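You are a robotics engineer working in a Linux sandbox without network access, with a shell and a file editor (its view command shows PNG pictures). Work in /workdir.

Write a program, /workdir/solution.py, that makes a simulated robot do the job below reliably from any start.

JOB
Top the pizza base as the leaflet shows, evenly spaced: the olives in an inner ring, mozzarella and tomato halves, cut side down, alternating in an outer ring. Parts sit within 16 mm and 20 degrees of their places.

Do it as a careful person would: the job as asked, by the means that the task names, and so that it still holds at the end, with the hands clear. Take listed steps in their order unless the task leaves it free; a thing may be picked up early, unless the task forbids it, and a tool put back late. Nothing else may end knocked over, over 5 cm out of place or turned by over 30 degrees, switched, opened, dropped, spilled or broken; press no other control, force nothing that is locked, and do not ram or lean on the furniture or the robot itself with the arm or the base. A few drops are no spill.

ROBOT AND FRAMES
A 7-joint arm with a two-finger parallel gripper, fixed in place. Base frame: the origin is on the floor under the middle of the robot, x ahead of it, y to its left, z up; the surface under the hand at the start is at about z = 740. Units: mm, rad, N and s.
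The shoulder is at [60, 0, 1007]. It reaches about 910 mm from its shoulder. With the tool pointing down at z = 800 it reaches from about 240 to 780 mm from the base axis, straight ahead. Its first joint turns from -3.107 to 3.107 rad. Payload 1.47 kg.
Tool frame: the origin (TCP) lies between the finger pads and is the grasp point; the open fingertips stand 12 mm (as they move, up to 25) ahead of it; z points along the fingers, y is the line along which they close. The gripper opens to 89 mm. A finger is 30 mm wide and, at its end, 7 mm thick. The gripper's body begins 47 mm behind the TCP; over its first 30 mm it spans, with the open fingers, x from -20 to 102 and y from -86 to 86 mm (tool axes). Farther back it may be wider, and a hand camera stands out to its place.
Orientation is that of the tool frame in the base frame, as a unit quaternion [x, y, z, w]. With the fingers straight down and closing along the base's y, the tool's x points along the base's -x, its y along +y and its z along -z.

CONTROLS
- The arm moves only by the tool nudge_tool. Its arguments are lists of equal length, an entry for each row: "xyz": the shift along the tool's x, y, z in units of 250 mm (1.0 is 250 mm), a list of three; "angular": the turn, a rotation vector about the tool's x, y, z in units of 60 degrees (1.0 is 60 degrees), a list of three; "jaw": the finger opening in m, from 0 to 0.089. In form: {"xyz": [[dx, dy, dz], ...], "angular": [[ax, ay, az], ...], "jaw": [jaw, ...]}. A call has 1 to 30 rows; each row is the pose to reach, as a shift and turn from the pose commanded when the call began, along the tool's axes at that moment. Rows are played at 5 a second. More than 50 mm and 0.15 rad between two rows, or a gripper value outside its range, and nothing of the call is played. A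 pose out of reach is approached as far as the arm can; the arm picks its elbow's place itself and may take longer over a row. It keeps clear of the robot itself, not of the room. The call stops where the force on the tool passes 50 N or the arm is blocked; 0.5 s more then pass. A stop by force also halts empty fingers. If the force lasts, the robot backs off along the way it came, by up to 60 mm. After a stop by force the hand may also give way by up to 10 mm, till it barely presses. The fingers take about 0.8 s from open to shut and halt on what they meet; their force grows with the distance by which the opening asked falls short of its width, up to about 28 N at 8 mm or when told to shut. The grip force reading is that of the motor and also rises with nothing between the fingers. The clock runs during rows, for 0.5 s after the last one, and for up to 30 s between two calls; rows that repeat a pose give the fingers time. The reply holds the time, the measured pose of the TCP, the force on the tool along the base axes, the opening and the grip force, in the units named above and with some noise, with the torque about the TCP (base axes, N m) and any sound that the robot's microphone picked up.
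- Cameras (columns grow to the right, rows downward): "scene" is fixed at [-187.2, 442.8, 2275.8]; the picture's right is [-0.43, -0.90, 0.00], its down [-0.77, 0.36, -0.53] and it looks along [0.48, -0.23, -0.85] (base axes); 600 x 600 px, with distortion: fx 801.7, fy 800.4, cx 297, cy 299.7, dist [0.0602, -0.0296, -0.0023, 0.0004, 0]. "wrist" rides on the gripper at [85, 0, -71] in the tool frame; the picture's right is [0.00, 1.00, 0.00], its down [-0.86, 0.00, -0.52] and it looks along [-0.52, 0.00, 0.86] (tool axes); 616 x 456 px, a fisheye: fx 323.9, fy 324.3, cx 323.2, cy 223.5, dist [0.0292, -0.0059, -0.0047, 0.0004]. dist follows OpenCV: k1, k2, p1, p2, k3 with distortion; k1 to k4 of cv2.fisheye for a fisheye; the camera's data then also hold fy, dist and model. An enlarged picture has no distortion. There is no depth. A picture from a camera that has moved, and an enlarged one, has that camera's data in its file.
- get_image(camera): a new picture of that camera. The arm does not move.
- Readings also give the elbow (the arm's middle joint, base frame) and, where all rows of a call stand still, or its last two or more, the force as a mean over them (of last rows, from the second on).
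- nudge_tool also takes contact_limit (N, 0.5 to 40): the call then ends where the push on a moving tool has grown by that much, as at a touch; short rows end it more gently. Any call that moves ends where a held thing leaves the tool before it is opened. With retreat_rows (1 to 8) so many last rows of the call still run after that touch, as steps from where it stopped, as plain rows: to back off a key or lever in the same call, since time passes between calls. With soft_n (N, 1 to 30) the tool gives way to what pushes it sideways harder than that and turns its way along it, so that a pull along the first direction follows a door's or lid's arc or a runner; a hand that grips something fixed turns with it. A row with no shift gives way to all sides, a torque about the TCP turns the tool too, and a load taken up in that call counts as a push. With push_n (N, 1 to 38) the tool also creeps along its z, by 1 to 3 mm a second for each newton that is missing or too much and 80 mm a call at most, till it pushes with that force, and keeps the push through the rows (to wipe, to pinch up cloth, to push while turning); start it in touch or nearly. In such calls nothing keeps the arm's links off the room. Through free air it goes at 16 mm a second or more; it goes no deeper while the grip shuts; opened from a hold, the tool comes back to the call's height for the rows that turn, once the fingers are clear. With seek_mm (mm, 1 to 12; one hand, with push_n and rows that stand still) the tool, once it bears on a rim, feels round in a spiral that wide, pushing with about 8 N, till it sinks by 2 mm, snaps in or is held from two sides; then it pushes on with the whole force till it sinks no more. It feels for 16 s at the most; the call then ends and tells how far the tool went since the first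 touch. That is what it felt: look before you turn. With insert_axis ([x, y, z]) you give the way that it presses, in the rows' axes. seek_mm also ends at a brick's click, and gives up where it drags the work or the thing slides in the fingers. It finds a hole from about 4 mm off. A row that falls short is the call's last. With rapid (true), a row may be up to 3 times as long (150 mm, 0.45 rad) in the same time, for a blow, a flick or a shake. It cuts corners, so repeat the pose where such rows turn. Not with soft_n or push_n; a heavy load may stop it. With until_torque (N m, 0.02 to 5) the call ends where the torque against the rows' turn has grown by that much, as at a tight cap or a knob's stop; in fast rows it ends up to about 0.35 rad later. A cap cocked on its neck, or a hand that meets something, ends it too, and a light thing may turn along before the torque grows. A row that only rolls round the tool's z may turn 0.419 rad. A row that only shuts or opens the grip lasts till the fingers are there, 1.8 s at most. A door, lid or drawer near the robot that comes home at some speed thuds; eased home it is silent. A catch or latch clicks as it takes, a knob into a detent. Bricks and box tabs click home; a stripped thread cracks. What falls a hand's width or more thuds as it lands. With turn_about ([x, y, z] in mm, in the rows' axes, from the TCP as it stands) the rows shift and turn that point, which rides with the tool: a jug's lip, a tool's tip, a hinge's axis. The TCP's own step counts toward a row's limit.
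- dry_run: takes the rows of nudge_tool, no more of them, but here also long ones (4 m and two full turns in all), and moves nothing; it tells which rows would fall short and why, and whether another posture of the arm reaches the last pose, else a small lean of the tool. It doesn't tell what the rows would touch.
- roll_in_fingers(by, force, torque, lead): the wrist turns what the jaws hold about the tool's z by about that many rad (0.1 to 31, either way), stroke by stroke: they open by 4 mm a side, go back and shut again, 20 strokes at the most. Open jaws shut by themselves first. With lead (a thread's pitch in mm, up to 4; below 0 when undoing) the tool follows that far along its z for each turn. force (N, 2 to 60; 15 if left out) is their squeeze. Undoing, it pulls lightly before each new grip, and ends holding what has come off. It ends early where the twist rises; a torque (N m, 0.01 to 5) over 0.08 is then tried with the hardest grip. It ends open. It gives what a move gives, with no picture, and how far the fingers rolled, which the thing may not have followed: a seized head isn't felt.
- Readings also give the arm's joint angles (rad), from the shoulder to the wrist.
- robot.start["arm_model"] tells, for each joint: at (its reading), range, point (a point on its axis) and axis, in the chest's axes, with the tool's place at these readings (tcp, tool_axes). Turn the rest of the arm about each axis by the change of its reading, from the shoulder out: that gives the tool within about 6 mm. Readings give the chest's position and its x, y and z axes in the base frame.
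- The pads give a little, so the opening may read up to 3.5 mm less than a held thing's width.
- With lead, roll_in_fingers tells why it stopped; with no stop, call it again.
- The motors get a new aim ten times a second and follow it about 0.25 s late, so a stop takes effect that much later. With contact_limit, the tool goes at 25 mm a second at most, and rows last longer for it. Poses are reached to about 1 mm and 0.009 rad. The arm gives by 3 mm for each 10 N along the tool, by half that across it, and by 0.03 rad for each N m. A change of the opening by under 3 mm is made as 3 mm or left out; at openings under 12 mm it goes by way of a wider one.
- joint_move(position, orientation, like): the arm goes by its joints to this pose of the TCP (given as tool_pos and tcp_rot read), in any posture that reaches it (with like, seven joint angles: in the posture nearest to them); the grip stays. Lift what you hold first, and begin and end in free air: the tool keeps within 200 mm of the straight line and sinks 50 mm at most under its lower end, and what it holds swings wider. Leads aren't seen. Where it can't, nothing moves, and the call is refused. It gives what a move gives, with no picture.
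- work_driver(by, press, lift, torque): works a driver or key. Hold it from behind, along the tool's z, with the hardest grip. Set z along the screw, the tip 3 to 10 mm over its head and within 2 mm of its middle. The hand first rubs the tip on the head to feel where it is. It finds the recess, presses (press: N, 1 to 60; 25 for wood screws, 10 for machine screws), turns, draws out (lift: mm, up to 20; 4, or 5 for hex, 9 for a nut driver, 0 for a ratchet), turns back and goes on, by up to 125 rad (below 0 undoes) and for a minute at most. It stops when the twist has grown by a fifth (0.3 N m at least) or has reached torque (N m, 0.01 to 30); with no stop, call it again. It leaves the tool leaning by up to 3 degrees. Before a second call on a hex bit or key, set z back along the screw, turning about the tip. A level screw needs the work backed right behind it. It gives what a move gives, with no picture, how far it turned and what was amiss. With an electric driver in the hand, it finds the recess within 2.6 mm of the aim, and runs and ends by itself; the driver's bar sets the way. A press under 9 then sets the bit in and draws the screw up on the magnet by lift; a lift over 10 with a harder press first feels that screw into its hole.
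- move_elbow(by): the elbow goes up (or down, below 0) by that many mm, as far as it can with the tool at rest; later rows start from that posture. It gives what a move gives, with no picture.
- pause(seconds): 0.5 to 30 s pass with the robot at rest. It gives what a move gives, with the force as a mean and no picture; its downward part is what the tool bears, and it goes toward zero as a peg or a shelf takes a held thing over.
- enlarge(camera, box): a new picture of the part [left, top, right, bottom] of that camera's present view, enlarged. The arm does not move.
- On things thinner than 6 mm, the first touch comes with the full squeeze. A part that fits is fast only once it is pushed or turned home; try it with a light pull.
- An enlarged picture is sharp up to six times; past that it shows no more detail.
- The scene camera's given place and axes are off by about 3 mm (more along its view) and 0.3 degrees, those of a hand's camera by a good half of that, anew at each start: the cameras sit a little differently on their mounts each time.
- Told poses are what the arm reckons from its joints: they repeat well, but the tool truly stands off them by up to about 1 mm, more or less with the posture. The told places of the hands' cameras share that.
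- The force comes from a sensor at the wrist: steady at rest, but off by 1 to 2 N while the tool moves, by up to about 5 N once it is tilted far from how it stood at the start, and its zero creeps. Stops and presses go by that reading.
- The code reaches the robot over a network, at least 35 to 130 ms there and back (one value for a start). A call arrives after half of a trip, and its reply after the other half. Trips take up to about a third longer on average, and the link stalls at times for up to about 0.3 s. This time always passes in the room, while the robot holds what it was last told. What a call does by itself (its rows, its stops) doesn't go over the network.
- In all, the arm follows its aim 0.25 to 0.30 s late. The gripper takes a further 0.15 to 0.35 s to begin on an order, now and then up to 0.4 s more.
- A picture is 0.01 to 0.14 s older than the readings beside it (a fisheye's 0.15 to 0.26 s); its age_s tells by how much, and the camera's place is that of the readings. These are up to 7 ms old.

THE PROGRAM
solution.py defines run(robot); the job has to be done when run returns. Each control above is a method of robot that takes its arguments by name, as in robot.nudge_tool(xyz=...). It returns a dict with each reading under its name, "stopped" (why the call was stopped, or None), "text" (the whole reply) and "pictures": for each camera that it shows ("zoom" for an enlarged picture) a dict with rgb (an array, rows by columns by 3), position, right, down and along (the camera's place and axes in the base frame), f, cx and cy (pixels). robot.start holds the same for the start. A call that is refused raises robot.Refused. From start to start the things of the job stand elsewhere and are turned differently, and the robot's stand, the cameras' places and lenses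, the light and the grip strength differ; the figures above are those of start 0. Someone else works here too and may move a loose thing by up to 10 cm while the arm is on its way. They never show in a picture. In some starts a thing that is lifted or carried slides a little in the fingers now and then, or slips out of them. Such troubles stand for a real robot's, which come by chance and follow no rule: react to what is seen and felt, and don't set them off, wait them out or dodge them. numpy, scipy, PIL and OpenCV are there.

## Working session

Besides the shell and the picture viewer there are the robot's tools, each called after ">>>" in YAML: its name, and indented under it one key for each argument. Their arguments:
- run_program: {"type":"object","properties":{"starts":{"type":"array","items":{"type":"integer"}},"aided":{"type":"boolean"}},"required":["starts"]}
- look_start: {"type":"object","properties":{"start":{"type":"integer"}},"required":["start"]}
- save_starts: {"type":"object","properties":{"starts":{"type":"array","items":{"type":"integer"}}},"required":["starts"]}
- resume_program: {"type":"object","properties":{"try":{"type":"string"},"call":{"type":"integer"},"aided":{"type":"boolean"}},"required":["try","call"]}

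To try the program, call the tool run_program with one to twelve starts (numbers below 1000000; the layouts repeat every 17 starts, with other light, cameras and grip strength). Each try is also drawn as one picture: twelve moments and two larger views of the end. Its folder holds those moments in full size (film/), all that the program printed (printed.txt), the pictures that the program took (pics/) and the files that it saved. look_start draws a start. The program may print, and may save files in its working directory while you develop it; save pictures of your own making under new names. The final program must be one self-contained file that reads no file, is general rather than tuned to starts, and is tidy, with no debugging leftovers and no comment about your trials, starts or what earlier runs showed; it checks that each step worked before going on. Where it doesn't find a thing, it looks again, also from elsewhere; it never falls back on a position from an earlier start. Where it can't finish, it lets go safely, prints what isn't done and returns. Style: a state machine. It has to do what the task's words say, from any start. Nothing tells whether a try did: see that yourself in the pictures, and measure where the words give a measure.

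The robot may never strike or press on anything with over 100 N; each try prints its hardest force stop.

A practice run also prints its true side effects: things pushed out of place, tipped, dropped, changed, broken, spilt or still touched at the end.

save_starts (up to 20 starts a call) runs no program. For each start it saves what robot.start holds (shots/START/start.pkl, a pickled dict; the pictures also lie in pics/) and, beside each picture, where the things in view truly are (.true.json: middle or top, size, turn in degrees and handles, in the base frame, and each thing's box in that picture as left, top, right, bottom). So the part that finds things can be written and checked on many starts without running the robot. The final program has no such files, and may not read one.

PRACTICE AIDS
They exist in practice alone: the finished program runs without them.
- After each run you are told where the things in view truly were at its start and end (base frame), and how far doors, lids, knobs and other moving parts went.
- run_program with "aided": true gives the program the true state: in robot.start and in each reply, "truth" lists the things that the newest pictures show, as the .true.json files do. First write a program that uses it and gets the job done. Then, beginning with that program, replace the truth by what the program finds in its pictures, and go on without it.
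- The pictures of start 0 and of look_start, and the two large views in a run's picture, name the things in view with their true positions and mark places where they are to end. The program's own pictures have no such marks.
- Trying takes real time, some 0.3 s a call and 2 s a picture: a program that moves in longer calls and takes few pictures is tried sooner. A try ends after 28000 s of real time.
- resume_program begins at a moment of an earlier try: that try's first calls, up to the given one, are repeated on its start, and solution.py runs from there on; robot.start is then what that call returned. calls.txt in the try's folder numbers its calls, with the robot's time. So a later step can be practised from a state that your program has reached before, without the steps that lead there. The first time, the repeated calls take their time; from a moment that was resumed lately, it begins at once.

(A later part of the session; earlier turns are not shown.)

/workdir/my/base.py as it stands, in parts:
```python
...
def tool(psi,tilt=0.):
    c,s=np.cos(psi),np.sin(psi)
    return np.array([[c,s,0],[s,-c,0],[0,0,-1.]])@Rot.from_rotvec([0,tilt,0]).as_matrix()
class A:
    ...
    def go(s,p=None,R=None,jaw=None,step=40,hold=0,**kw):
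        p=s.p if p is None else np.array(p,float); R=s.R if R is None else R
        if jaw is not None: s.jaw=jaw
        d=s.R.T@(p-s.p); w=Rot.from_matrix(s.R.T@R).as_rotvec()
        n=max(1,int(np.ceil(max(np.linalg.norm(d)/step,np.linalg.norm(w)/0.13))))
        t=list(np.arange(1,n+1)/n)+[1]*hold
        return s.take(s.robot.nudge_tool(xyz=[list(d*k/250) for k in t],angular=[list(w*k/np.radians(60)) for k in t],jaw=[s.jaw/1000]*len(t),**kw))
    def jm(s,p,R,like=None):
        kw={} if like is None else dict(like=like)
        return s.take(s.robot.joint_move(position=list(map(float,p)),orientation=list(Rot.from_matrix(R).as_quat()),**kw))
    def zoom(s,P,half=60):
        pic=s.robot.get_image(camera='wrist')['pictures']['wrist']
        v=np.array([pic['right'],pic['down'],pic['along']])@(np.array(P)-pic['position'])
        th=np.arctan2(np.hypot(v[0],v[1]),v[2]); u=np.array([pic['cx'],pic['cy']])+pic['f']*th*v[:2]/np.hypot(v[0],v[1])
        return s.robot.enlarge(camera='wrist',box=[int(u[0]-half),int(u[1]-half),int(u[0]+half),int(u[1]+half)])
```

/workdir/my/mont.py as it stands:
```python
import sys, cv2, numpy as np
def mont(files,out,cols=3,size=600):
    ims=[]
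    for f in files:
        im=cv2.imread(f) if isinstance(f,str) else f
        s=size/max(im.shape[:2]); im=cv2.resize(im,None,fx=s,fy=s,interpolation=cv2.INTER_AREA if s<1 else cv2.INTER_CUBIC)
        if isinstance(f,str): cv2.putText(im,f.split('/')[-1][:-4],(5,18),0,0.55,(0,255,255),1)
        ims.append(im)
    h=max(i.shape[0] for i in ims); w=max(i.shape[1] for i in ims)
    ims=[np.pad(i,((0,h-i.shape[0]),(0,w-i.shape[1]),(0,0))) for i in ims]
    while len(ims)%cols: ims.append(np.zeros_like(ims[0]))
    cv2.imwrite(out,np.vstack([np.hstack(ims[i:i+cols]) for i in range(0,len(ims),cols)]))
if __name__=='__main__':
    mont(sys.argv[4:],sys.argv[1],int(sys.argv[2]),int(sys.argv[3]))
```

View /workdir/my/a.png

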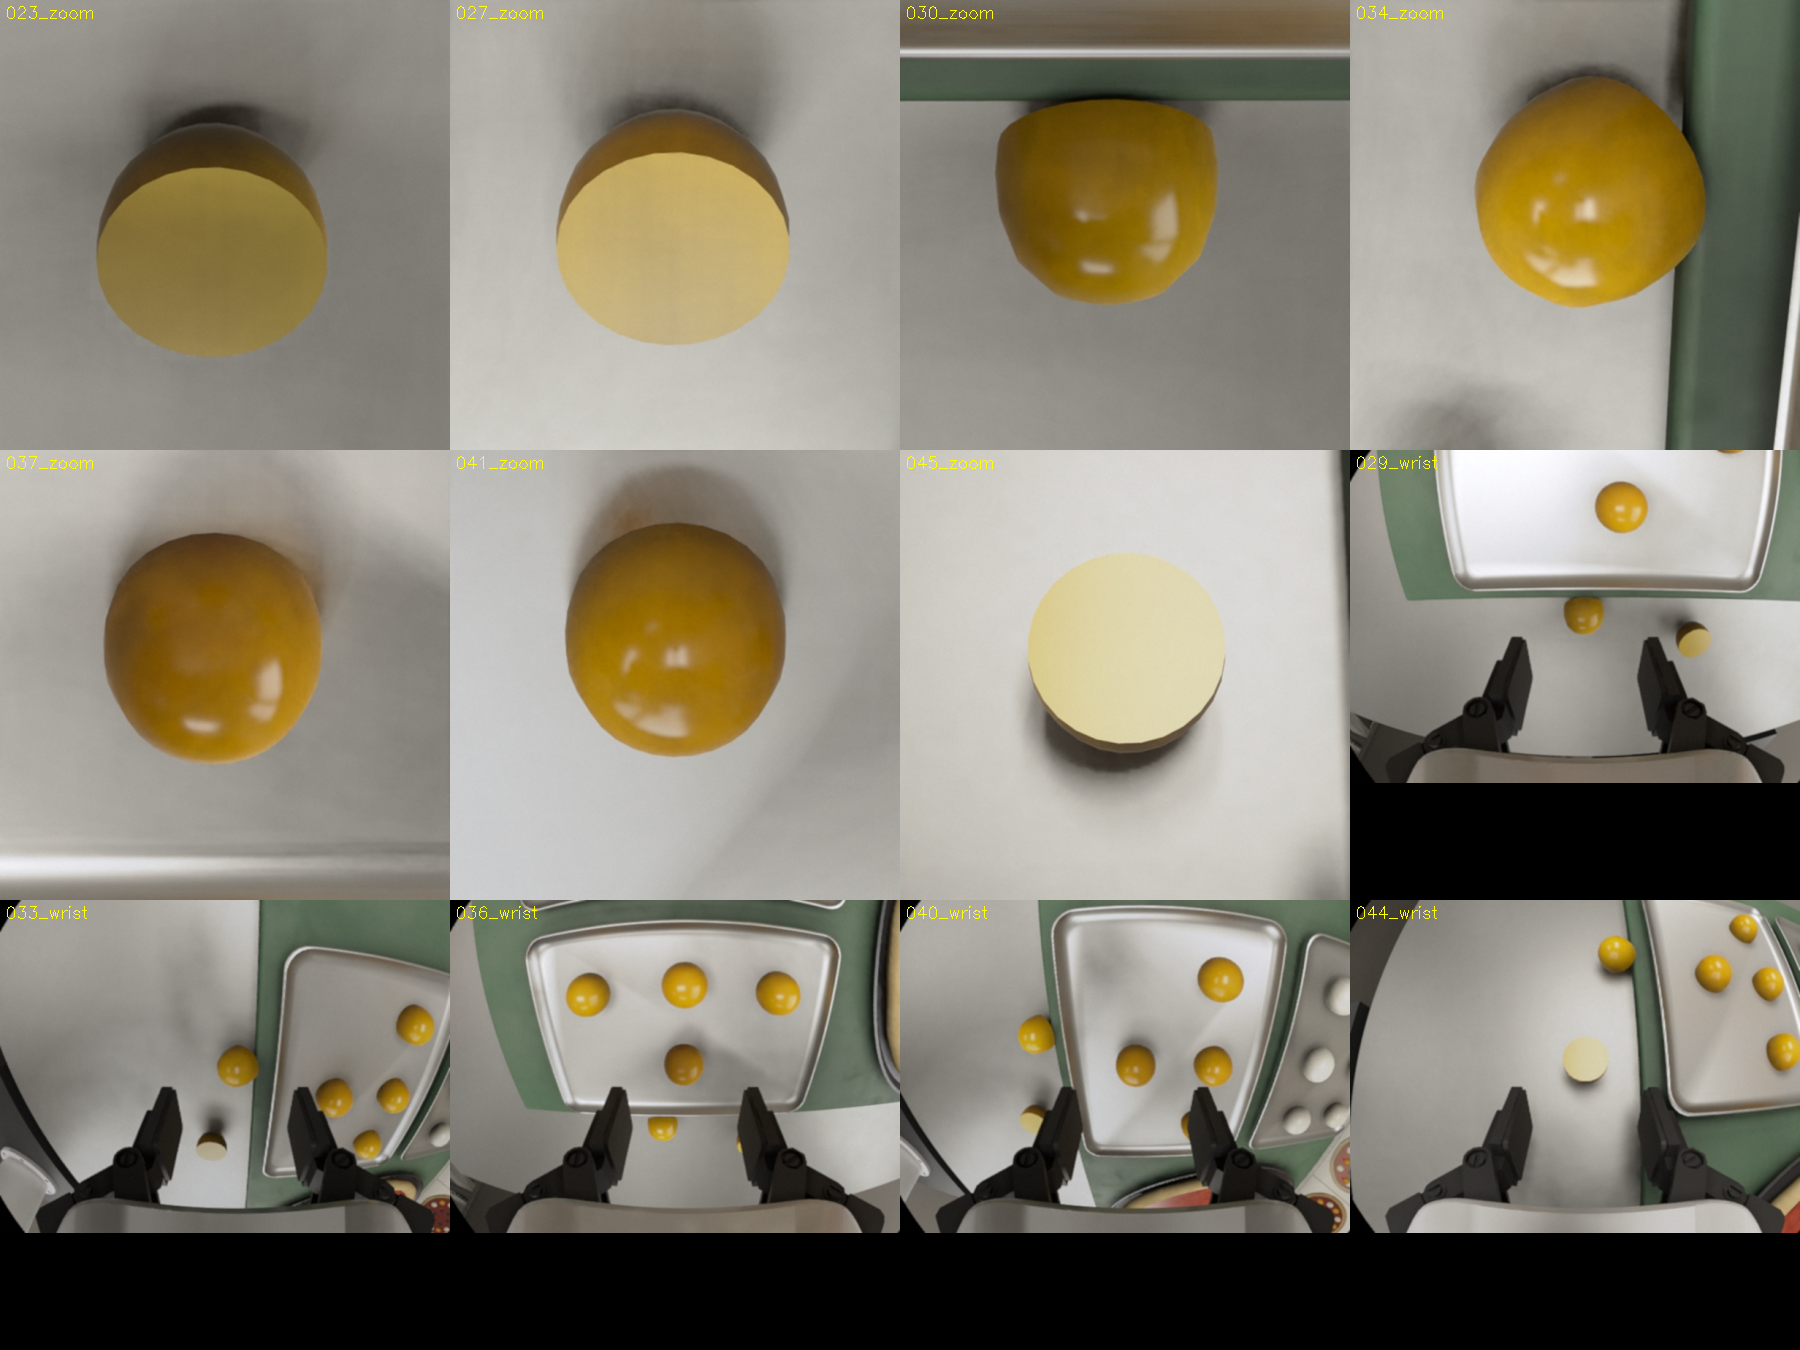

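```bash
cd /workdir; cat my/base.py > solution.py; cat >> solution.py <<'EOF'
def run(robot):
    a=A(robot); D=np.radians
    def show(t):
        r=a.r; print(t,r['tool_pos'],r['ft_force'],r['finger_gap'],r['finger_force'],(r['stopped'] or '')[:20])
    a.jm([450,-100,900],tool(0),[0,0,0,1.5,0,1.3,0])
    def probe(x,y,z0,psi=0):
        a.go([x,y,z0+50],tool(D(psi)),jaw=0); a.go([x,y,z0+30],tool(D(psi))); a.go([x,y,z0],tool(D(psi)),step=1.5,contact_limit=1.5); print('probe',x,y,round(a.p[2]-25,1)); a.go([x,y,850])
    probe(605,-70,775); probe(605,-158,775); probe(605,-192,775); probe(605,-212,765); probe(490,-300,765); probe(605,-320,770); probe(605,-255,770);probe(605,-250,770);probe(605,-260,770)
    def test(P,psi,w,jaws,dest):
        P=np.array(P,float); R=tool(D(psi))
        a.go([P[0],P[1],850],R,jaw=w+16)
        a.go([P[0],P[1],P[2]+60],R); a.zoom(P,50)
        a.go([P[0],P[1],P[2]+60],tool(D(psi-90 if psi>0 else psi+90))); a.zoom(P,50)
        a.go([P[0],P[1],P[2]+60],R)
        a.go([P[0],P[1],758+26+2],R,step=10); show('down')
        for j in jaws:
            a.go(jaw=j); show('jaw %s'%j)
        a.go([P[0],P[1],830],R,step=15); show('lifted'); a.zoom(a.p+a.R[:,2]*17,75)
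        a.go([dest[0],dest[1],830],R); show('carried')
        a.go([dest[0],dest[1],800],R)
        a.go([dest[0],dest[1],785],R,step=1.5,contact_limit=1.5); show('set')
        a.go(jaw=w+8); show('open'); a.go([dest[0],dest[1],850],R); a.zoom([dest[0],dest[1],775],50)
    test([577,-289,767],-90,19,[22,18],[605,-112])
    test([637,-352,767],-2,19,[22,0],[647,-70])
    test([651,212,769],-23,28,[30,27],[517,-70])
    test([655,151,769],44,28,[32,29,26,23,20,0],[693,-70])
    test([504,209,768],101,26,[29,25],[605,18])
    test([555,151,768],0,26,[29,0],[605,-158])
EOF
```

```text
(no output)
```

>>> run_program:
  starts: [2]

```text
start 2: the program ran to its end; ended at 214 s after 167 calls; force stops 0; side effects: topping tomato5 broken; picture: runs/005_start2/film.png
truly, at the start (base frame, mm): pizza base middle [605.0, -70.0, 764.0], turned -90.0 degrees; black olive middle [577.0, -289.0, 767.0], turned -90.0 degrees; black olive middle [573.0, -348.0, 767.0], turned -23.0 degrees; black olive middle [577.0, -409.0, 767.0], turned 44.0 degrees; black olive middle [633.0, -291.0, 767.0], turned 111.0 degrees; black olive middle [637.0, -352.0, 767.0], turned 178.0 degrees; black olive middle [634.0, -409.0, 767.0], turned -115.0 degrees; mozzarella ball middle [655.0, 270.0, 769.0], turned -90.0 degrees; mozzarella ball middle [651.0, 212.0, 769.0], turned -23.0 degrees; mozzarella ball middle [655.0, 151.0, 769.0], turned 44.0 degrees; mozzarella ball middle [711.0, 269.0, 769.0], turned 111.0 degrees; mozzarella ball middle [715.0, 208.0, 769.0], turned 178.0 degrees; mozzarella ball middle [711.0, 151.0, 769.0], turned -115.0 degrees; cherry tomato half middle [504.0, 209.0, 768.0], turned 101.0 degrees; cherry tomato half middle [431.0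, 229.0, 756.0], turned 24.0 degrees; cherry tomato half middle [411.0, 145.0, 750.0], turned -133.0 degrees
truly, at the end (base frame, mm): pizza base middle [605.0, -70.0, 764.0], turned -90.0 degrees; black olive middle [605.0, -112.0, 774.0], turned -90.0 degrees; black olive middle [573.0, -348.0, 767.0], turned -23.0 degrees; black olive middle [577.0, -409.0, 767.0], turned 44.0 degrees; black olive middle [633.0, -291.0, 767.0], turned 111.0 degrees; black olive middle [648.0, -71.0, 774.0], turned 178.0 degrees; black olive middle [634.0, -409.0, 767.0], turned -115.0 degrees; mozzarella ball middle [655.0, 270.0, 769.0], turned -90.0 degrees; mozzarella ball middle [516.0, -71.0, 776.0], turned -23.0 degrees; mozzarella ball middle [694.0, -71.0, 776.0], turned 44.0 degrees; mozzarella ball middle [711.0, 269.0, 769.0], turned 111.0 degrees; mozzarella ball middle [715.0, 208.0, 769.0], turned 178.0 degrees; mozzarella ball middle [711.0, 151.0, 769.0], turned -115.0 degrees; cherry tomato half middle [605.0, 19.0, 775.0], turned 101.0 degrees; cherry tomato half middle [431.0, 229.0, 756.0], turned 24.0 degrees; cherry tomato half middle [411.0, 145.0, 750.0], turned -133.0 degrees
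.6, -0.2] 18.5 0.8 
carried [604.6, -112.5, 829.8] [-0.4, -0.3, 0.2] 18.5 1.1 
set [605.2, -111.4, 791.4] [0.0, -0.3, -0.1] 18.5 1.1 stopped in row 8: th
open [605.3, -111.3, 792.7] [-0.1, 0.0, 0.0] 27.2 0.0 
down [637.3, -351.3, 786.2] [-0.1, -0.1, 0.1] 35.2 0.1 
jaw 22 [637.2, -351.1, 784.9] [0.2, 0.0, 0.2] 22.5 0.2 
jaw 0 [637.3, -351.2, 785.0] [-0.1, -0.3, 0.0] 16.8 23.9 
lifted [636.2, -351.7, 829.6] [0.0, 0.1, -0.3] 16.8 24.0 
carried [645.5, -69.9, 832.0] [-0.2, 0.1, 0.0] 16.8 24.3 
set [647.4, -70.1, 792.4] [0.0, 0.3, 0.5] 16.8 23.9 stopped in row 8: th
open [647.4, -70.1, 792.4] [0.0, 0.0, 0.1] 26.8 0.0 
down [651.0, 212.4, 786.2] [-0.2, 0.0, 0.3] 43.5 0.0 
jaw 30 [651.0, 211.6, 786.3] [-0.1, 0.0, 0.0] 29.5 0.1 
jaw 27 [651.0, 211.6, 786.3] [-0.1, 0.0, 0.3] 27.5 2.2 
lifted [650.4, 212.7, 829.7] [-0.3, -0.4, -0.3] 27.5 1.4 
carried [516.7, -69.2, 830.4] [0.1, 0.2, 0.4] 27.5 2.4 
set [517.1, -70.8, 792.8] [-0.3, -0.3, -0.2] 27.5 1.6 stopped in row 7: th
open [517.2, -70.8, 792.9] [-0.4, -0.1, 0.0] 35.5 0.0 
down [654.7, 150.6, 786.2] [0.1, -0.2, 0.0] 43.5 0.1 
jaw 32 [654.7, 150.5, 786.3] [-0.1, -0.1, 0.0] 32.5 0.1 
jaw 29 [654.7, 150.5, 786.3] [-0.1, 0.0, 0.1] 29.2 0.0 
jaw 26 [654.7, 150.4, 786.4] [-0.1, -0.2, 0.1] 26.8 6.9 
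jaw 23 [654.7, 150.4, 786.4] [0.0, -0.2, 0.0] 26.8 8.3 
jaw 20 [654.7, 150.4, 786.4] [-0.3, -0.2, 0.1] 26.5 13.1 
jaw 0 [654.7, 150.4, 786.5] [-0.1, -0.1, 0.2] 25.5 21.7 
lifted [655.4, 151.1, 830.1] [0.2, 0.0, -0.3] 25.5 21.1 
carried [692.5, -69.1, 830.0] [-0.1, 0.2, -0.2] 25.5 21.7 
set [693.6, -70.7, 793.4] [-0.2, 0.0, 0.2] 25.5 22.1 stopped in row 7: th
open [692.3, -69.8, 791.8] [-0.1, -0.1, 0.0] 35.5 0.1 
down [504.3, 208.8, 785.5] [-0.2, -0.1, -0.3] 41.5 0.0 
jaw 29 [504.3, 208.6, 785.8] [0.1, -0.1, -0.2] 28.5 0.1 
jaw 25 [504.3, 208.6, 785.8] [0.1, -0.1, -0.1] 25.5 1.6 
lifted [504.0, 209.0, 830.4] [0.0, -0.1, -0.4] 25.5 1.7 
carried [604.4, 17.6, 828.8] [0.0, 0.2, -0.2] 25.5 2.5 
set [605.1, 17.9, 792.5] [0.0, -0.1, 0.1] 25.5 1.6 stopped in row 7: th
open [605.2, 17.9, 792.5] [-0.1, -0.1, 0.0] 34.5 0.0 
down [555.2, 150.6, 786.1] [0.0, 0.0, -0.1] 42.5 0.1 
jaw 29 [555.1, 150.6, 786.2] [-0.1, 0.0, -0.2] 29.2 0.0 
jaw 0 [555.1, 150.6, 786.2] [-0.1, -0.2, -0.1] 22.5 23.3 
lifted [554.5, 151.3, 829.9] [-0.1, -0.1, -0.3] 22.0 23.7 
carried [607.0, -157.0, 831.1] [0.0, -0.1, -0.3] 22.0 23.8 
set [604.7, -158.0, 792.8] [-0.3, -0.1, 0.3] 22.0 23.5 stopped in row 7: th
open [604.6, -158.1, 792.9] [-0.3, 0.0, -0.1] 34.0 0.1
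```

```bash
cd /workdir; head -16 runs/005_start2/printed.txt; python3 my/mont.py my/a.png 6 300 $(ls runs/005_start2/pics/*zoom*.png)
```

```text
probe 605 -70 763.8
probe 605 -158 763.9
probe 605 -192 769.8
probe 605 -212 762.4
probe 490 -300 753.0
probe 605 -320 756.9
probe 605 -255 765.0
probe 605 -250 764.9
probe 605 -260 757.0
down [577.4, -289.0, 785.3] [0.0, -0.1, 0.2] 34.8 0.0 
jaw 22 [577.3, -288.8, 785.2] [-0.2, -0.1, 0.1] 22.0 0.2 
jaw 18 [577.3, -288.9, 785.3] [0.0, -0.1, 0.1] 18.5 1.2 
lifted [577.0, -288.9, 830.6] [-0.2, 0.6, -0.2] 18.5 0.8 
carried [604.6, -112.5, 829.8] [-0.4, -0.3, 0.2] 18.5 1.1 
set [605.2, -111.4, 791.4] [0.0, -0.3, -0.1] 18.5 1.1 stopped in row 8: th
open [605.3, -111.3, 792.7] [-0.1, 0.0, 0.0] 27.2 0.0 
```

View /workdir/my/a.png

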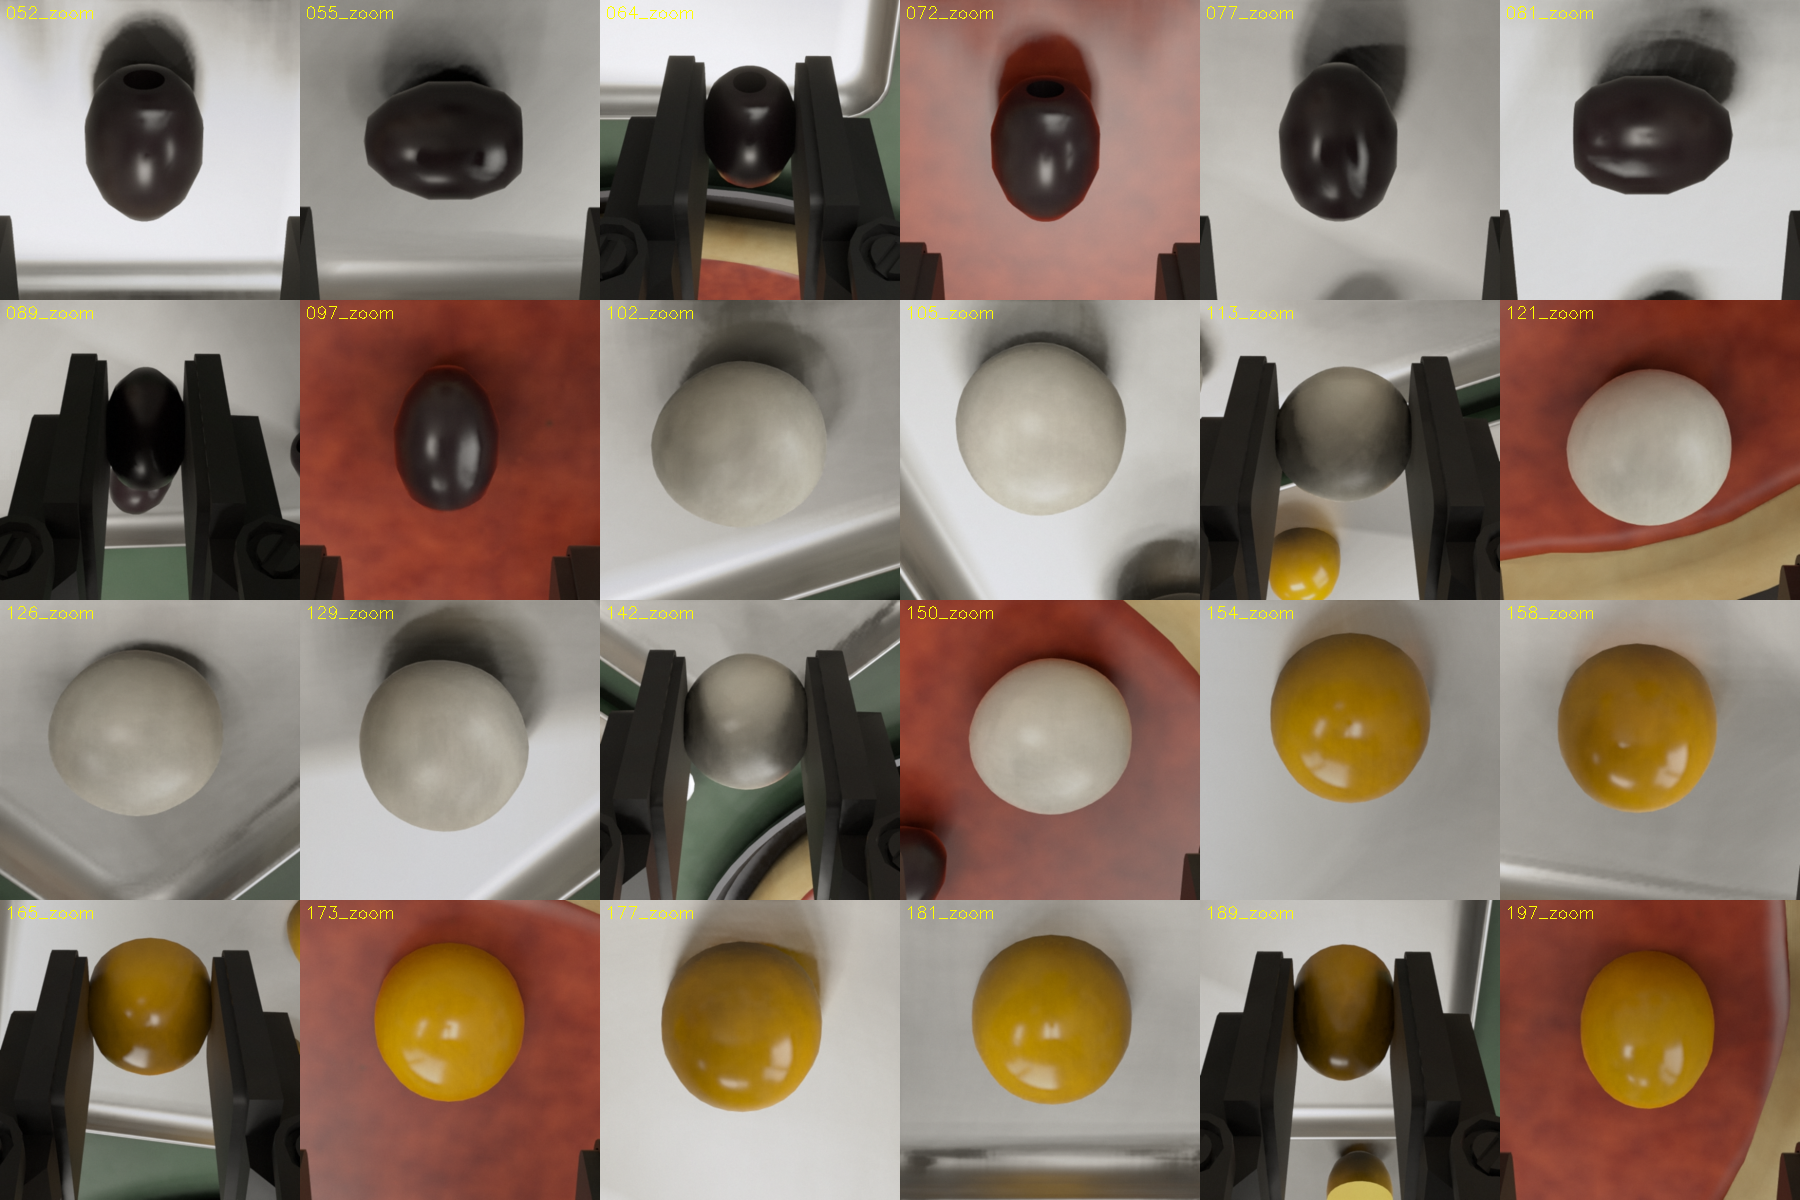

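```bash
cd /workdir; cat my/base.py > solution.py; cat >> solution.py <<'EOF'
def run(robot):
    a=A(robot); D=np.radians
    a.jm([450,-100,900],tool(0),[0,0,0,1.5,0,1.3,0])
    def test(P,psi,w,ds):
        P=np.array(P,float); R=tool(D(psi))
        a.go([P[0],P[1],850],R,jaw=w+12)
        a.go([P[0],P[1],P[2]+60],R)
        a.go([P[0],P[1],758+26+2],R,step=10)
        out=[]
        for d in ds:
            a.go(jaw=w-d); g,f=a.r['finger_gap'],a.r['finger_force']; r=robot.pause(seconds=0.5)
            out.append('%.2f:%.1f/%.1f/%.1f'%(d,w-g,f,r['finger_force'])); a.go(jaw=w+4)
        print(P,w,' '.join(out))
        a.go(jaw=w+12); a.go([P[0],P[1],P[2]+60],R);a.zoom(P,45); a.go([P[0],P[1],850],R)
    test([577,-289,767],-90,19,[0,.25,.5,.5,.75,1,1,1,1.25,1.5,1.5,1.75,2,2,1,1,1])
    test([637,-352,767],-2,19,[1,2,2.5,3,3.5,4,5,6,1,2])
    test([651,212,769],-23,28,[0,.25,.5,.5,.75,1,1,1,1.25,1.5,1.5,1.75,2,2,1,1,1])
    test([655,151,769],44,28,[1,2,2.5,3,3.5,4,5,6,1,2])
    test([504,209,768],101,26,[0,.25,.5,.5,.75,1,1,1,1.25,1.5,1.5,1.75,2,2,1,1,1])
    test([561,151,768],65,26,[1,2,2.5,3,3,1,2])
    test([565,208,768],-2,26,[1,2,3,4,4,1,2])
    test([561,269,768],111,26,[1,2,3,4,5,6,1,2])
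EOF
```

```text
(no output)
```

>>> run_program:
  starts: [2]

```text
start 2: the program ran to its end; ended at 400 s after 344 calls; force stops 0; side effects: none; picture: runs/006_start2/film.png
truly, at the start (base frame, mm): pizza base middle [605.0, -70.0, 764.0], turned -90.0 degrees; black olive middle [577.0, -289.0, 767.0], turned -90.0 degrees; black olive middle [573.0, -348.0, 767.0], turned -23.0 degrees; black olive middle [577.0, -409.0, 767.0], turned 44.0 degrees; black olive middle [633.0, -291.0, 767.0], turned 111.0 degrees; black olive middle [637.0, -352.0, 767.0], turned 178.0 degrees; black olive middle [634.0, -409.0, 767.0], turned -115.0 degrees; mozzarella ball middle [655.0, 270.0, 769.0], turned -90.0 degrees; mozzarella ball middle [651.0, 212.0, 769.0], turned -23.0 degrees; mozzarella ball middle [655.0, 151.0, 769.0], turned 44.0 degrees; mozzarella ball middle [711.0, 269.0, 769.0], turned 111.0 degrees; mozzarella ball middle [715.0, 208.0, 769.0], turned 178.0 degrees; mozzarella ball middle [711.0, 151.0, 769.0], turned -115.0 degrees; cherry tomato half middle [504.0, 209.0, 768.0], turned 101.0 degrees; cherry tomato half middle [431.0, 229.0, 756.0], turned 24.0 degrees; cherry tomato half middle [411.0, 145.0, 750.0], turned -133.0 degrees
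truly, at the end (base frame, mm): pizza base middle [605.0, -70.0, 764.0], turned -90.0 degrees; black olive middle [577.0, -289.0, 767.0], turned -90.0 degrees; black olive middle [573.0, -348.0, 767.0], turned -23.0 degrees; black olive middle [577.0, -409.0, 767.0], turned 44.0 degrees; black olive middle [633.0, -291.0, 767.0], turned 111.0 degrees; black olive middle [637.0, -352.0, 767.0], turned 178.0 degrees; black olive middle [634.0, -409.0, 767.0], turned -115.0 degrees; mozzarella ball middle [655.0, 270.0, 769.0], turned -90.0 degrees; mozzarella ball middle [651.0, 212.0, 769.0], turned -23.0 degrees; mozzarella ball middle [656.0, 150.0, 769.0], turned 43.0 degrees; mozzarella ball middle [711.0, 269.0, 769.0], turned 111.0 degrees; mozzarella ball middle [715.0, 208.0, 769.0], turned 178.0 degrees; mozzarella ball middle [711.0, 151.0, 769.0], turned -115.0 degrees; cherry tomato half middle [504.0, 209.0, 768.0], turned 101.0 degrees; cherry tomato half middle [430.0, 229.0, 756.0], turned 23.0 degrees; cherry tomato half middle [411.0, 145.0, 750.0], turned -133.0 degrees
[ 577. -289.  767.] 19 0.00:0.2/0.5/0.7 0.25:0.2/0.1/0.4 0.50:0.2/0.0/0.1 0.50:0.2/0.2/0.0 0.75:0.5/1.8/1.2 1.00:0.5/1.4/1.8 1.00:0.2/1.1/0.7 1.00:0.5/1.7/2.0 1.25:0.5/2.3/2.0 1.50:0.5/2.1/2.1 1.50:0.5/2.2/2.0 1.75:0.5/2.3/2.4 2.00:0.5/2.3/2.5 2.00:0.5/2.5/2.4 1.00:0.2/0.9/1.0 1.00:0.5/1.8/1.5 1.00:0.5/2.4/2.1
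[ 637. -352.  767.] 19 1.00:0.2/1.4/0.9 2.00:0.5/3.0/2.9 2.50:0.5/4.3/4.6 3.00:0.5/4.8/4.7 3.50:1.0/6.4/6.6 4.00:1.0/7.0/6.9 5.00:1.0/8.4/9.6 6.00:1.5/11.7/11.1 1.00:0.2/1.3/0.9 2.00:0.5/3.6/3.7
[651. 212. 769.] 28 0.00:0.0/0.0/0.0 0.25:0.0/0.1/0.1 0.50:0.5/0.8/1.5 0.50:0.0/0.1/0.6 0.75:0.5/1.4/2.2 1.00:0.5/2.3/1.8 1.00:0.5/2.1/1.9 1.00:2.0/20.8/1.1 1.25:0.5/1.5/1.7 1.50:0.5/2.0/2.3 1.50:0.5/2.4/1.9 1.75:0.5/1.7/2.4 2.00:0.5/2.4/2.1 2.00:0.5/2.3/2.5 1.00:0.5/0.8/1.1 1.00:0.5/1.5/2.0 1.00:0.5/0.5/1.2
[655. 151. 769.] 28 1.00:0.5/1.8/1.3 2.00:0.8/3.7/4.0 2.50:0.5/3.1/2.8 3.00:0.8/3.7/3.7 3.50:0.8/4.7/4.4 4.00:1.2/6.1/6.7 5.00:1.2/8.9/8.8 6.00:1.5/9.4/9.3 1.00:0.5/1.3/0.9 2.00:0.8/3.6/3.8
[504. 209. 768.] 26 0.00:0.0/0.4/0.2 0.25:0.0/0.0/0.1 0.50:0.5/1.1/1.1 0.50:0.0/1.2/1.1 0.75:0.5/1.4/1.3 1.00:0.5/2.0/1.7 1.00:2.0/19.4/0.0 1.00:0.5/0.5/0.2 1.25:0.8/1.4/0.7 1.50:1.2/2.3/2.3 1.50:0.8/1.2/1.3 1.75:0.8/1.3/1.2 2.00:1.2/2.1/2.9 2.00:1.2/2.2/2.1 1.00:0.8/0.9/1.2 1.00:0.5/0.7/0.4 1.00:0.5/0.1/0.1
[561. 151. 768.] 26 1.00:-7.5/0.0/0.5 2.00:1.2/1.7/2.2 2.50:1.2/2.1/1.7 3.00:1.5/3.8/3.6 3.00:1.5/2.7/2.4 1.00:0.8/0.1/0.0 2.00:-8.0/0.1/1.9
[565. 208. 768.] 26 1.00:0.0/1.2/1.0 2.00:0.8/2.9/2.7 3.00:0.8/3.6/4.6 4.00:1.2/6.6/6.4 4.00:1.2/6.1/6.6 1.00:0.0/0.6/1.4 2.00:0.8/2.8/2.8
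[561. 269. 768.] 26 1.00:0.5/1.2/1.4 2.00:0.8/3.1/3.3 3.00:0.8/4.1/4.0 4.00:1.2/5.8/6.4 5.00:1.5/8.5/8.2 6.00:1.5/8.8/9.4 1.00:0.5/2.0/1.3 2.00:0.8/3.1/3.4
```

```bash
cd /workdir; cat my/base.py > solution.py; cat >> solution.py <<'EOF'
def proj(pic,P):
    v=np.array([pic['right'],pic['down'],pic['along']])@(np.array(P)-pic['position'])
    if pic.get('model')=='fisheye':
        th=np.arctan2(np.hypot(v[0],v[1]),v[2]); th=th*(1+pic['dist'][0]*th*th); return np.array([pic['cx'],pic['cy']])+pic['f']*th*v[:2]/np.hypot(v[0],v[1])
    return np.array([pic['cx'],pic['cy']])+pic['f']*v[:2]/v[2]
def run(robot):
    a=A(robot); D=np.radians; log=[]
    T=robot.start['truth']
    def zoom(cam,P,rad):
        pic=dict(robot.start['pictures'][cam])
        if cam=='wrist':
            R0=Rot.from_quat(robot.start['tcp_rot']).as_matrix(); M=a.R@R0.T
            pic['position']=a.p+M@(pic['position']-robot.start['tool_pos'])
            for k in ('right','down','along'): pic[k]=M@pic[k]
        u=proj(pic,P); h=rad*pic['f']/np.linalg.norm(np.array(P)-pic['position'])
        H,W=pic['rgb'].shape[:2]; u=np.clip(u,[h,h],[W-h,H-h])
        return robot.enlarge(camera=cam,box=[int(u[0]-h),int(u[1]-h),int(u[0]+h),int(u[1]+h)])['pictures']['zoom']
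    a.jm([330,-330,950],tool(D(-45)),[-.9,0,0,1.5,0,1.3,0])
    c=np.array(T[0]['centre'])
    log.append(('scene',None,robot.get_image(camera='scene')['pictures']['scene']))
    for dy in (-330,0,330): log.append(('tile',None,zoom('scene',c+[-50,dy,0],260)))
    log.append(('pizza_scene',T[0],zoom('scene',c,165)))
    def view(P,psi,off,dist):
        R=tool(psi,D(22)-off*0.55); cam=np.array(P)+dist*np.array([np.cos(psi)*np.sin(off),np.sin(psi)*np.sin(off),np.cos(off)])
        p=cam-R@np.array([85,0,-70.5]); a.go(p,R)
    view(c,0,0,300); log.append(('pizza',T[0],robot.get_image(camera='wrist')['pictures']['wrist']));log.append(('pizza_zoom',T[0],zoom('wrist',c,150)))
    for i in (1,3,5,7,9,11,13,14,15):
        t=T[i]; P=t['centre']; az=np.arctan2(P[1],P[0]-60)
        view(P,az,0,150); log.append(('wide',t,robot.get_image(camera='wrist')['pictures']['wrist'])); log.append(('top',t,zoom('wrist',P,25)))
        for dpsi in ((0,) if i==11 else (0,-90)):
            view(P,az+D(dpsi),D(35),180); log.append(('side',t,zoom('wrist',P,25)))
    pickle.dump((T,log),open('log.pkl','wb'))
EOF
```

```text
(no output)
```

>>> run_program:
  starts: [0,9,13,5]
  aided: true

```text
start 0: the program ran to its end; ended at 82 s after 70 calls; force stops 0; side effects: none; picture: runs/007_start0/film.png
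truly, at the start (base frame, mm): pizza base middle [646.0, 30.0, 764.0], turned 18.0 degrees; black olive middle [627.0, -189.0, 767.0], turned -90.0 degrees; black olive middle [623.0, -248.0, 767.0], turned -23.0 degrees; black olive middle [627.0, -309.0, 767.0], turned 44.0 degrees; black olive middle [683.0, -191.0, 767.0], turned 111.0 degrees; black olive middle [687.0, -252.0, 767.0], turned 178.0 degrees; black olive middle [684.0, -309.0, 767.0], turned -115.0 degrees; mozzarella ball middle [705.0, 370.0, 769.0], turned -90.0 degrees; mozzarella ball middle [701.0, 312.0, 769.0], turned -23.0 degrees; mozzarella ball middle [705.0, 251.0, 769.0], turned 44.0 degrees; mozzarella ball middle [761.0, 369.0, 769.0], turned 111.0 degrees; mozzarella ball middle [765.0, 308.0, 769.0], turned 178.0 degrees; mozzarella ball middle [761.0, 251.0, 769.0], turned -115.0 degrees; cherry tomato half middle [549.0, 370.0, 768.0], turned -90.0 degrees; cherry tomato half middle [481.0, 358.0, 756.0], turned 54.0 degrees; cherry tomato half middle [465.0, 268.0, 750.0], turned 161.0 degrees
truly, at the end (base frame, mm): pizza base middle [646.0, 30.0, 764.0], turned 18.0 degrees; black olive middle [627.0, -189.0, 767.0], turned -90.0 degrees; black olive middle [623.0, -248.0, 767.0], turned -23.0 degrees; black olive middle [627.0, -309.0, 767.0], turned 44.0 degrees; black olive middle [683.0, -191.0, 767.0], turned 111.0 degrees; black olive middle [687.0, -252.0, 767.0], turned 178.0 degrees; black olive middle [684.0, -309.0, 767.0], turned -115.0 degrees; mozzarella ball middle [705.0, 370.0, 769.0], turned -90.0 degrees; mozzarella ball middle [701.0, 312.0, 769.0], turned -23.0 degrees; mozzarella ball middle [705.0, 251.0, 769.0], turned 44.0 degrees; mozzarella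 ball middle [761.0, 369.0, 769.0], turned 111.0 degrees; mozzarella ball middle [765.0, 308.0, 769.0], turned 178.0 degrees; mozzarella ball middle [761.0, 251.0, 769.0], turned -115.0 degrees; cherry tomato half middle [549.0, 370.0, 768.0], turned -90.0 degrees; cherry tomato half middle [481.0, 358.0, 756.0], turned 54.0 degrees; cherry tomato half middle [465.0, 268.0, 750.0], turned 161.0 degrees

start 9: the program ran to its end; ended at 80 s after 70 calls; force stops 0; side effects: none; picture: runs/007_start9/film.png
truly, at the start (base frame, mm): pizza base middle [605.0, -70.0, 764.0], turned -90.0 degrees; black olive middle [577.0, -289.0, 767.0], turned -90.0 degrees; black olive middle [573.0, -348.0, 767.0], turned -23.0 degrees; black olive middle [577.0, -409.0, 767.0], turned 44.0 degrees; black olive middle [633.0, -291.0, 767.0], turned 111.0 degrees; black olive middle [637.0, -352.0, 767.0], turned 178.0 degrees; black olive middle [634.0, -409.0, 767.0], turned -115.0 degrees; mozzarella ball middle [655.0, 270.0, 769.0], turned -90.0 degrees; mozzarella ball middle [651.0, 212.0, 769.0], turned -23.0 degrees; mozzarella ball middle [655.0, 151.0, 769.0], turned 44.0 degrees; mozzarella ball middle [711.0, 269.0, 769.0], turned 111.0 degrees; mozzarella ball middle [715.0, 208.0, 769.0], turned 178.0 degrees; mozzarella ball middle [711.0, 151.0, 769.0], turned -115.0 degrees; cherry tomato half middle [493.0, 204.0, 768.0], turned -71.0 degrees; cherry tomato half middle [420.0, 264.0, 752.0], turned 80.0 degrees; cherry tomato half middle [430.0, 169.0, 756.0], turned 96.0 degrees
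truly, at the end (base frame, mm): pizza base middle [605.0, -70.0, 764.0], turned -90.0 degrees; black olive middle [577.0, -289.0, 767.0], turned -90.0 degrees; black olive middle [573.0, -348.0, 767.0], turned -23.0 degrees; black olive middle [577.0, -409.0, 767.0], turned 44.0 degrees; black olive middle [633.0, -291.0, 767.0], turned 111.0 degrees; black olive middle [637.0, -352.0, 767.0], turned 178.0 degrees; black olive middle [634.0, -409.0, 767.0], turned -115.0 degrees; mozzarella ball middle [655.0, 270.0, 769.0], turned -90.0 degrees; mozzarella ball middle [651.0, 212.0, 769.0], turned -23.0 degrees; mozzarella ball middle [655.0, 151.0, 769.0], turned 44.0 degrees; mozzarella ball middle [711.0, 269.0, 769.0], turned 111.0 degrees; mozzarella ball middle [715.0, 208.0, 769.0], turned 178.0 degrees; mozzarella ball middle [711.0, 151.0, 769.0], turned -115.0 degrees; cherry tomato half middle [493.0, 204.0, 768.0], turned -71.0 degrees; cherry tomato half middle [420.0, 264.0, 752.0], turned 80.0 degrees; cherry tomato half middle [430.0, 169.0, 756.0], turned 96.0 degrees

start 13: the program ran to its end; ended at 76 s after 70 calls; force stops 0; side effects: none; picture: runs/007_start13/film.png
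truly, at the start (base frame, mm): pizza base middle [605.0, -120.0, 764.0], turned -90.0 degrees; black olive middle [577.0, -339.0, 767.0], turned -90.0 degrees; black olive middle [573.0, -398.0, 767.0], turned -23.0 degrees; black olive middle [577.0, -459.0, 767.0], turned 44.0 degrees; black olive middle [633.0, -341.0, 767.0], turned 111.0 degrees; black olive middle [637.0, -402.0, 767.0], turned 178.0 degrees; black olive middle [634.0, -459.0, 767.0], turned -115.0 degrees; mozzarella ball middle [655.0, 220.0, 769.0], turned -90.0 degrees; mozzarella ball middle [651.0, 162.0, 769.0], turned -23.0 degrees; mozzarella ball middle [655.0, 101.0, 769.0], turned 44.0 degrees; mozzarella ball middle [711.0, 219.0, 769.0], turned 111.0 degrees; mozzarella ball middle [715.0, 158.0, 769.0], turned 178.0 degrees; mozzarella ball middle [711.0, 101.0, 769.0], turned -115.0 degrees; cherry tomato half middle [428.0, 207.0, 750.0], turned 169.0 degrees; cherry tomato half middle [418.0, 147.0, 750.0], turned 51.0 degrees; cherry tomato half middle [430.0, 86.0, 756.0], turned 92.0 degrees
truly, at the end (base frame, mm): pizza base middle [605.0, -120.0, 764.0], turned -90.0 degrees; black olive middle [577.0, -339.0, 767.0], turned -90.0 degrees; black olive middle [573.0, -398.0, 767.0], turned -23.0 degrees; black olive middle [577.0, -459.0, 767.0], turned 44.0 degrees; black olive middle [633.0, -341.0, 767.0], turned 111.0 degrees; black olive middle [637.0, -402.0, 767.0], turned 178.0 degrees; black olive middle [634.0, -459.0, 767.0], turned -115.0 degrees; mozzarella ball middle [655.0, 220.0, 769.0], turned -90.0 degrees; mozzarella ball middle [651.0, 162.0, 769.0], turned -23.0 degrees; mozzarella ball middle [655.0, 101.0, 769.0], turned 44.0 degrees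; mozzarella ball middle [711.0, 219.0, 769.0], turned 111.0 degrees; mozzarella ball middle [715.0, 158.0, 769.0], turned 178.0 degrees; mozzarella ball middle [711.0, 101.0, 769.0], turned -115.0 degrees; cherry tomato half middle [428.0, 207.0, 750.0], turned 169.0 degrees; cherry tomato half middle [418.0, 147.0, 750.0], turned 51.0 degrees; cherry tomato half middle [430.0, 86.0, 756.0], turned 92.0 degrees

start 5: the program ran to its end; ended at 80 s after 70 calls; force stops 0; side effects: none; picture: runs/007_start5/film.png
truly, at the start (base frame, mm): pizza base middle [605.0, -70.0, 764.0], turned -90.0 degrees; black olive middle [577.0, -289.0, 767.0], turned -90.0 degrees; black olive middle [573.0, -348.0, 767.0], turned -23.0 degrees; black olive middle [577.0, -409.0, 767.0], turned 44.0 degrees; black olive middle [633.0, -291.0, 767.0], turned 111.0 degrees; black olive middle [637.0, -352.0, 767.0], turned 178.0 degrees; black olive middle [634.0, -409.0, 767.0], turned -115.0 degrees; mozzarella ball middle [655.0, 270.0, 769.0], turned -90.0 degrees; mozzarella ball middle [651.0, 212.0, 769.0], turned -23.0 degrees; mozzarella ball middle [655.0, 151.0, 769.0], turned 44.0 degrees; mozzarella ball middle [711.0, 269.0, 769.0], turned 111.0 degrees; mozzarella ball middle [715.0, 208.0, 769.0], turned 178.0 degrees; mozzarella ball middle [711.0, 151.0, 769.0], turned -115.0 degrees; cherry tomato half middle [410.0, 267.0, 751.0], turned 67.0 degrees; cherry tomato half middle [483.0, 205.0, 768.0], turned -118.0 degrees; cherry tomato half middle [499.0, 151.0, 768.0], turned 44.0 degrees
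truly, at the end (base frame, mm): pizza base middle [605.0, -70.0, 764.0], turned -90.0 degrees; black olive middle [577.0, -289.0, 767.0], turned -90.0 degrees; black olive middle [573.0, -348.0, 767.0], turned -23.0 degrees; black olive middle [577.0, -409.0, 767.0], turned 44.0 degrees; black olive middle [633.0, -291.0, 767.0], turned 111.0 degrees; black olive middle [637.0, -352.0, 767.0], turned 178.0 degrees; black olive middle [634.0, -409.0, 767.0], turned -115.0 degrees; mozzarella ball middle [655.0, 270.0, 769.0], turned -90.0 degrees; mozzarella ball middle [651.0, 212.0, 769.0], turned -23.0 degrees; mozzarella ball middle [655.0, 151.0, 769.0], turned 44.0 degrees; mozzarella ball middle [711.0, 269.0, 769.0], turned 111.0 degrees; mozzarella ball middle [715.0, 208.0, 769.0], turned 178.0 degrees; mozzarella ball middle [711.0, 151.0, 769.0], turned -115.0 degrees; cherry tomato half middle [410.0, 267.0, 751.0], turned 67.0 degrees; cherry tomato half middle [483.0, 205.0, 768.0], turned -118.0 degrees; cherry tomato half middle [499.0, 151.0, 768.0], turned 44.0 degrees
```

```bash
cd /workdir; ls runs/007_start0; cat > my/v1.py <<'EOF'
import pickle,sys,cv2,numpy as np
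sys.path.insert(0,'my')
from mont import mont
ims=[]
for s in (0,9,13,5):
    T,log=pickle.load(open(f'runs/007_start{s}/log.pkl','rb'))
    L=[l for l in log if l[0] in('top','side')]
    for i in (0,1,3,9,10,11,15,17,18,20,21,22,23,24,25):
        k,t,p=L[i]; im=p['rgb'][:,:,::-1].copy(); cv2.putText(im,'%d %s %d'%(s,k,t['tilt']),(10,60),0,2,(255,0,0),4); ims.append(im)
mont(ims,'my/a.png',10,180)
ims=[]
for s in (0,13):
    T,log=pickle.load(open(f'runs/007_start{s}/log.pkl','rb'))
    ims+=[log[i][2]['rgb'][:,:,::-1].copy() for i in (0,3,4,6)]
mont(ims,'my/b.png',4,420)
EOF
python3 my/v1.py
```

```text
calls.txt
film
film.png
log.pkl
pics
printed.txt
solution.py
```

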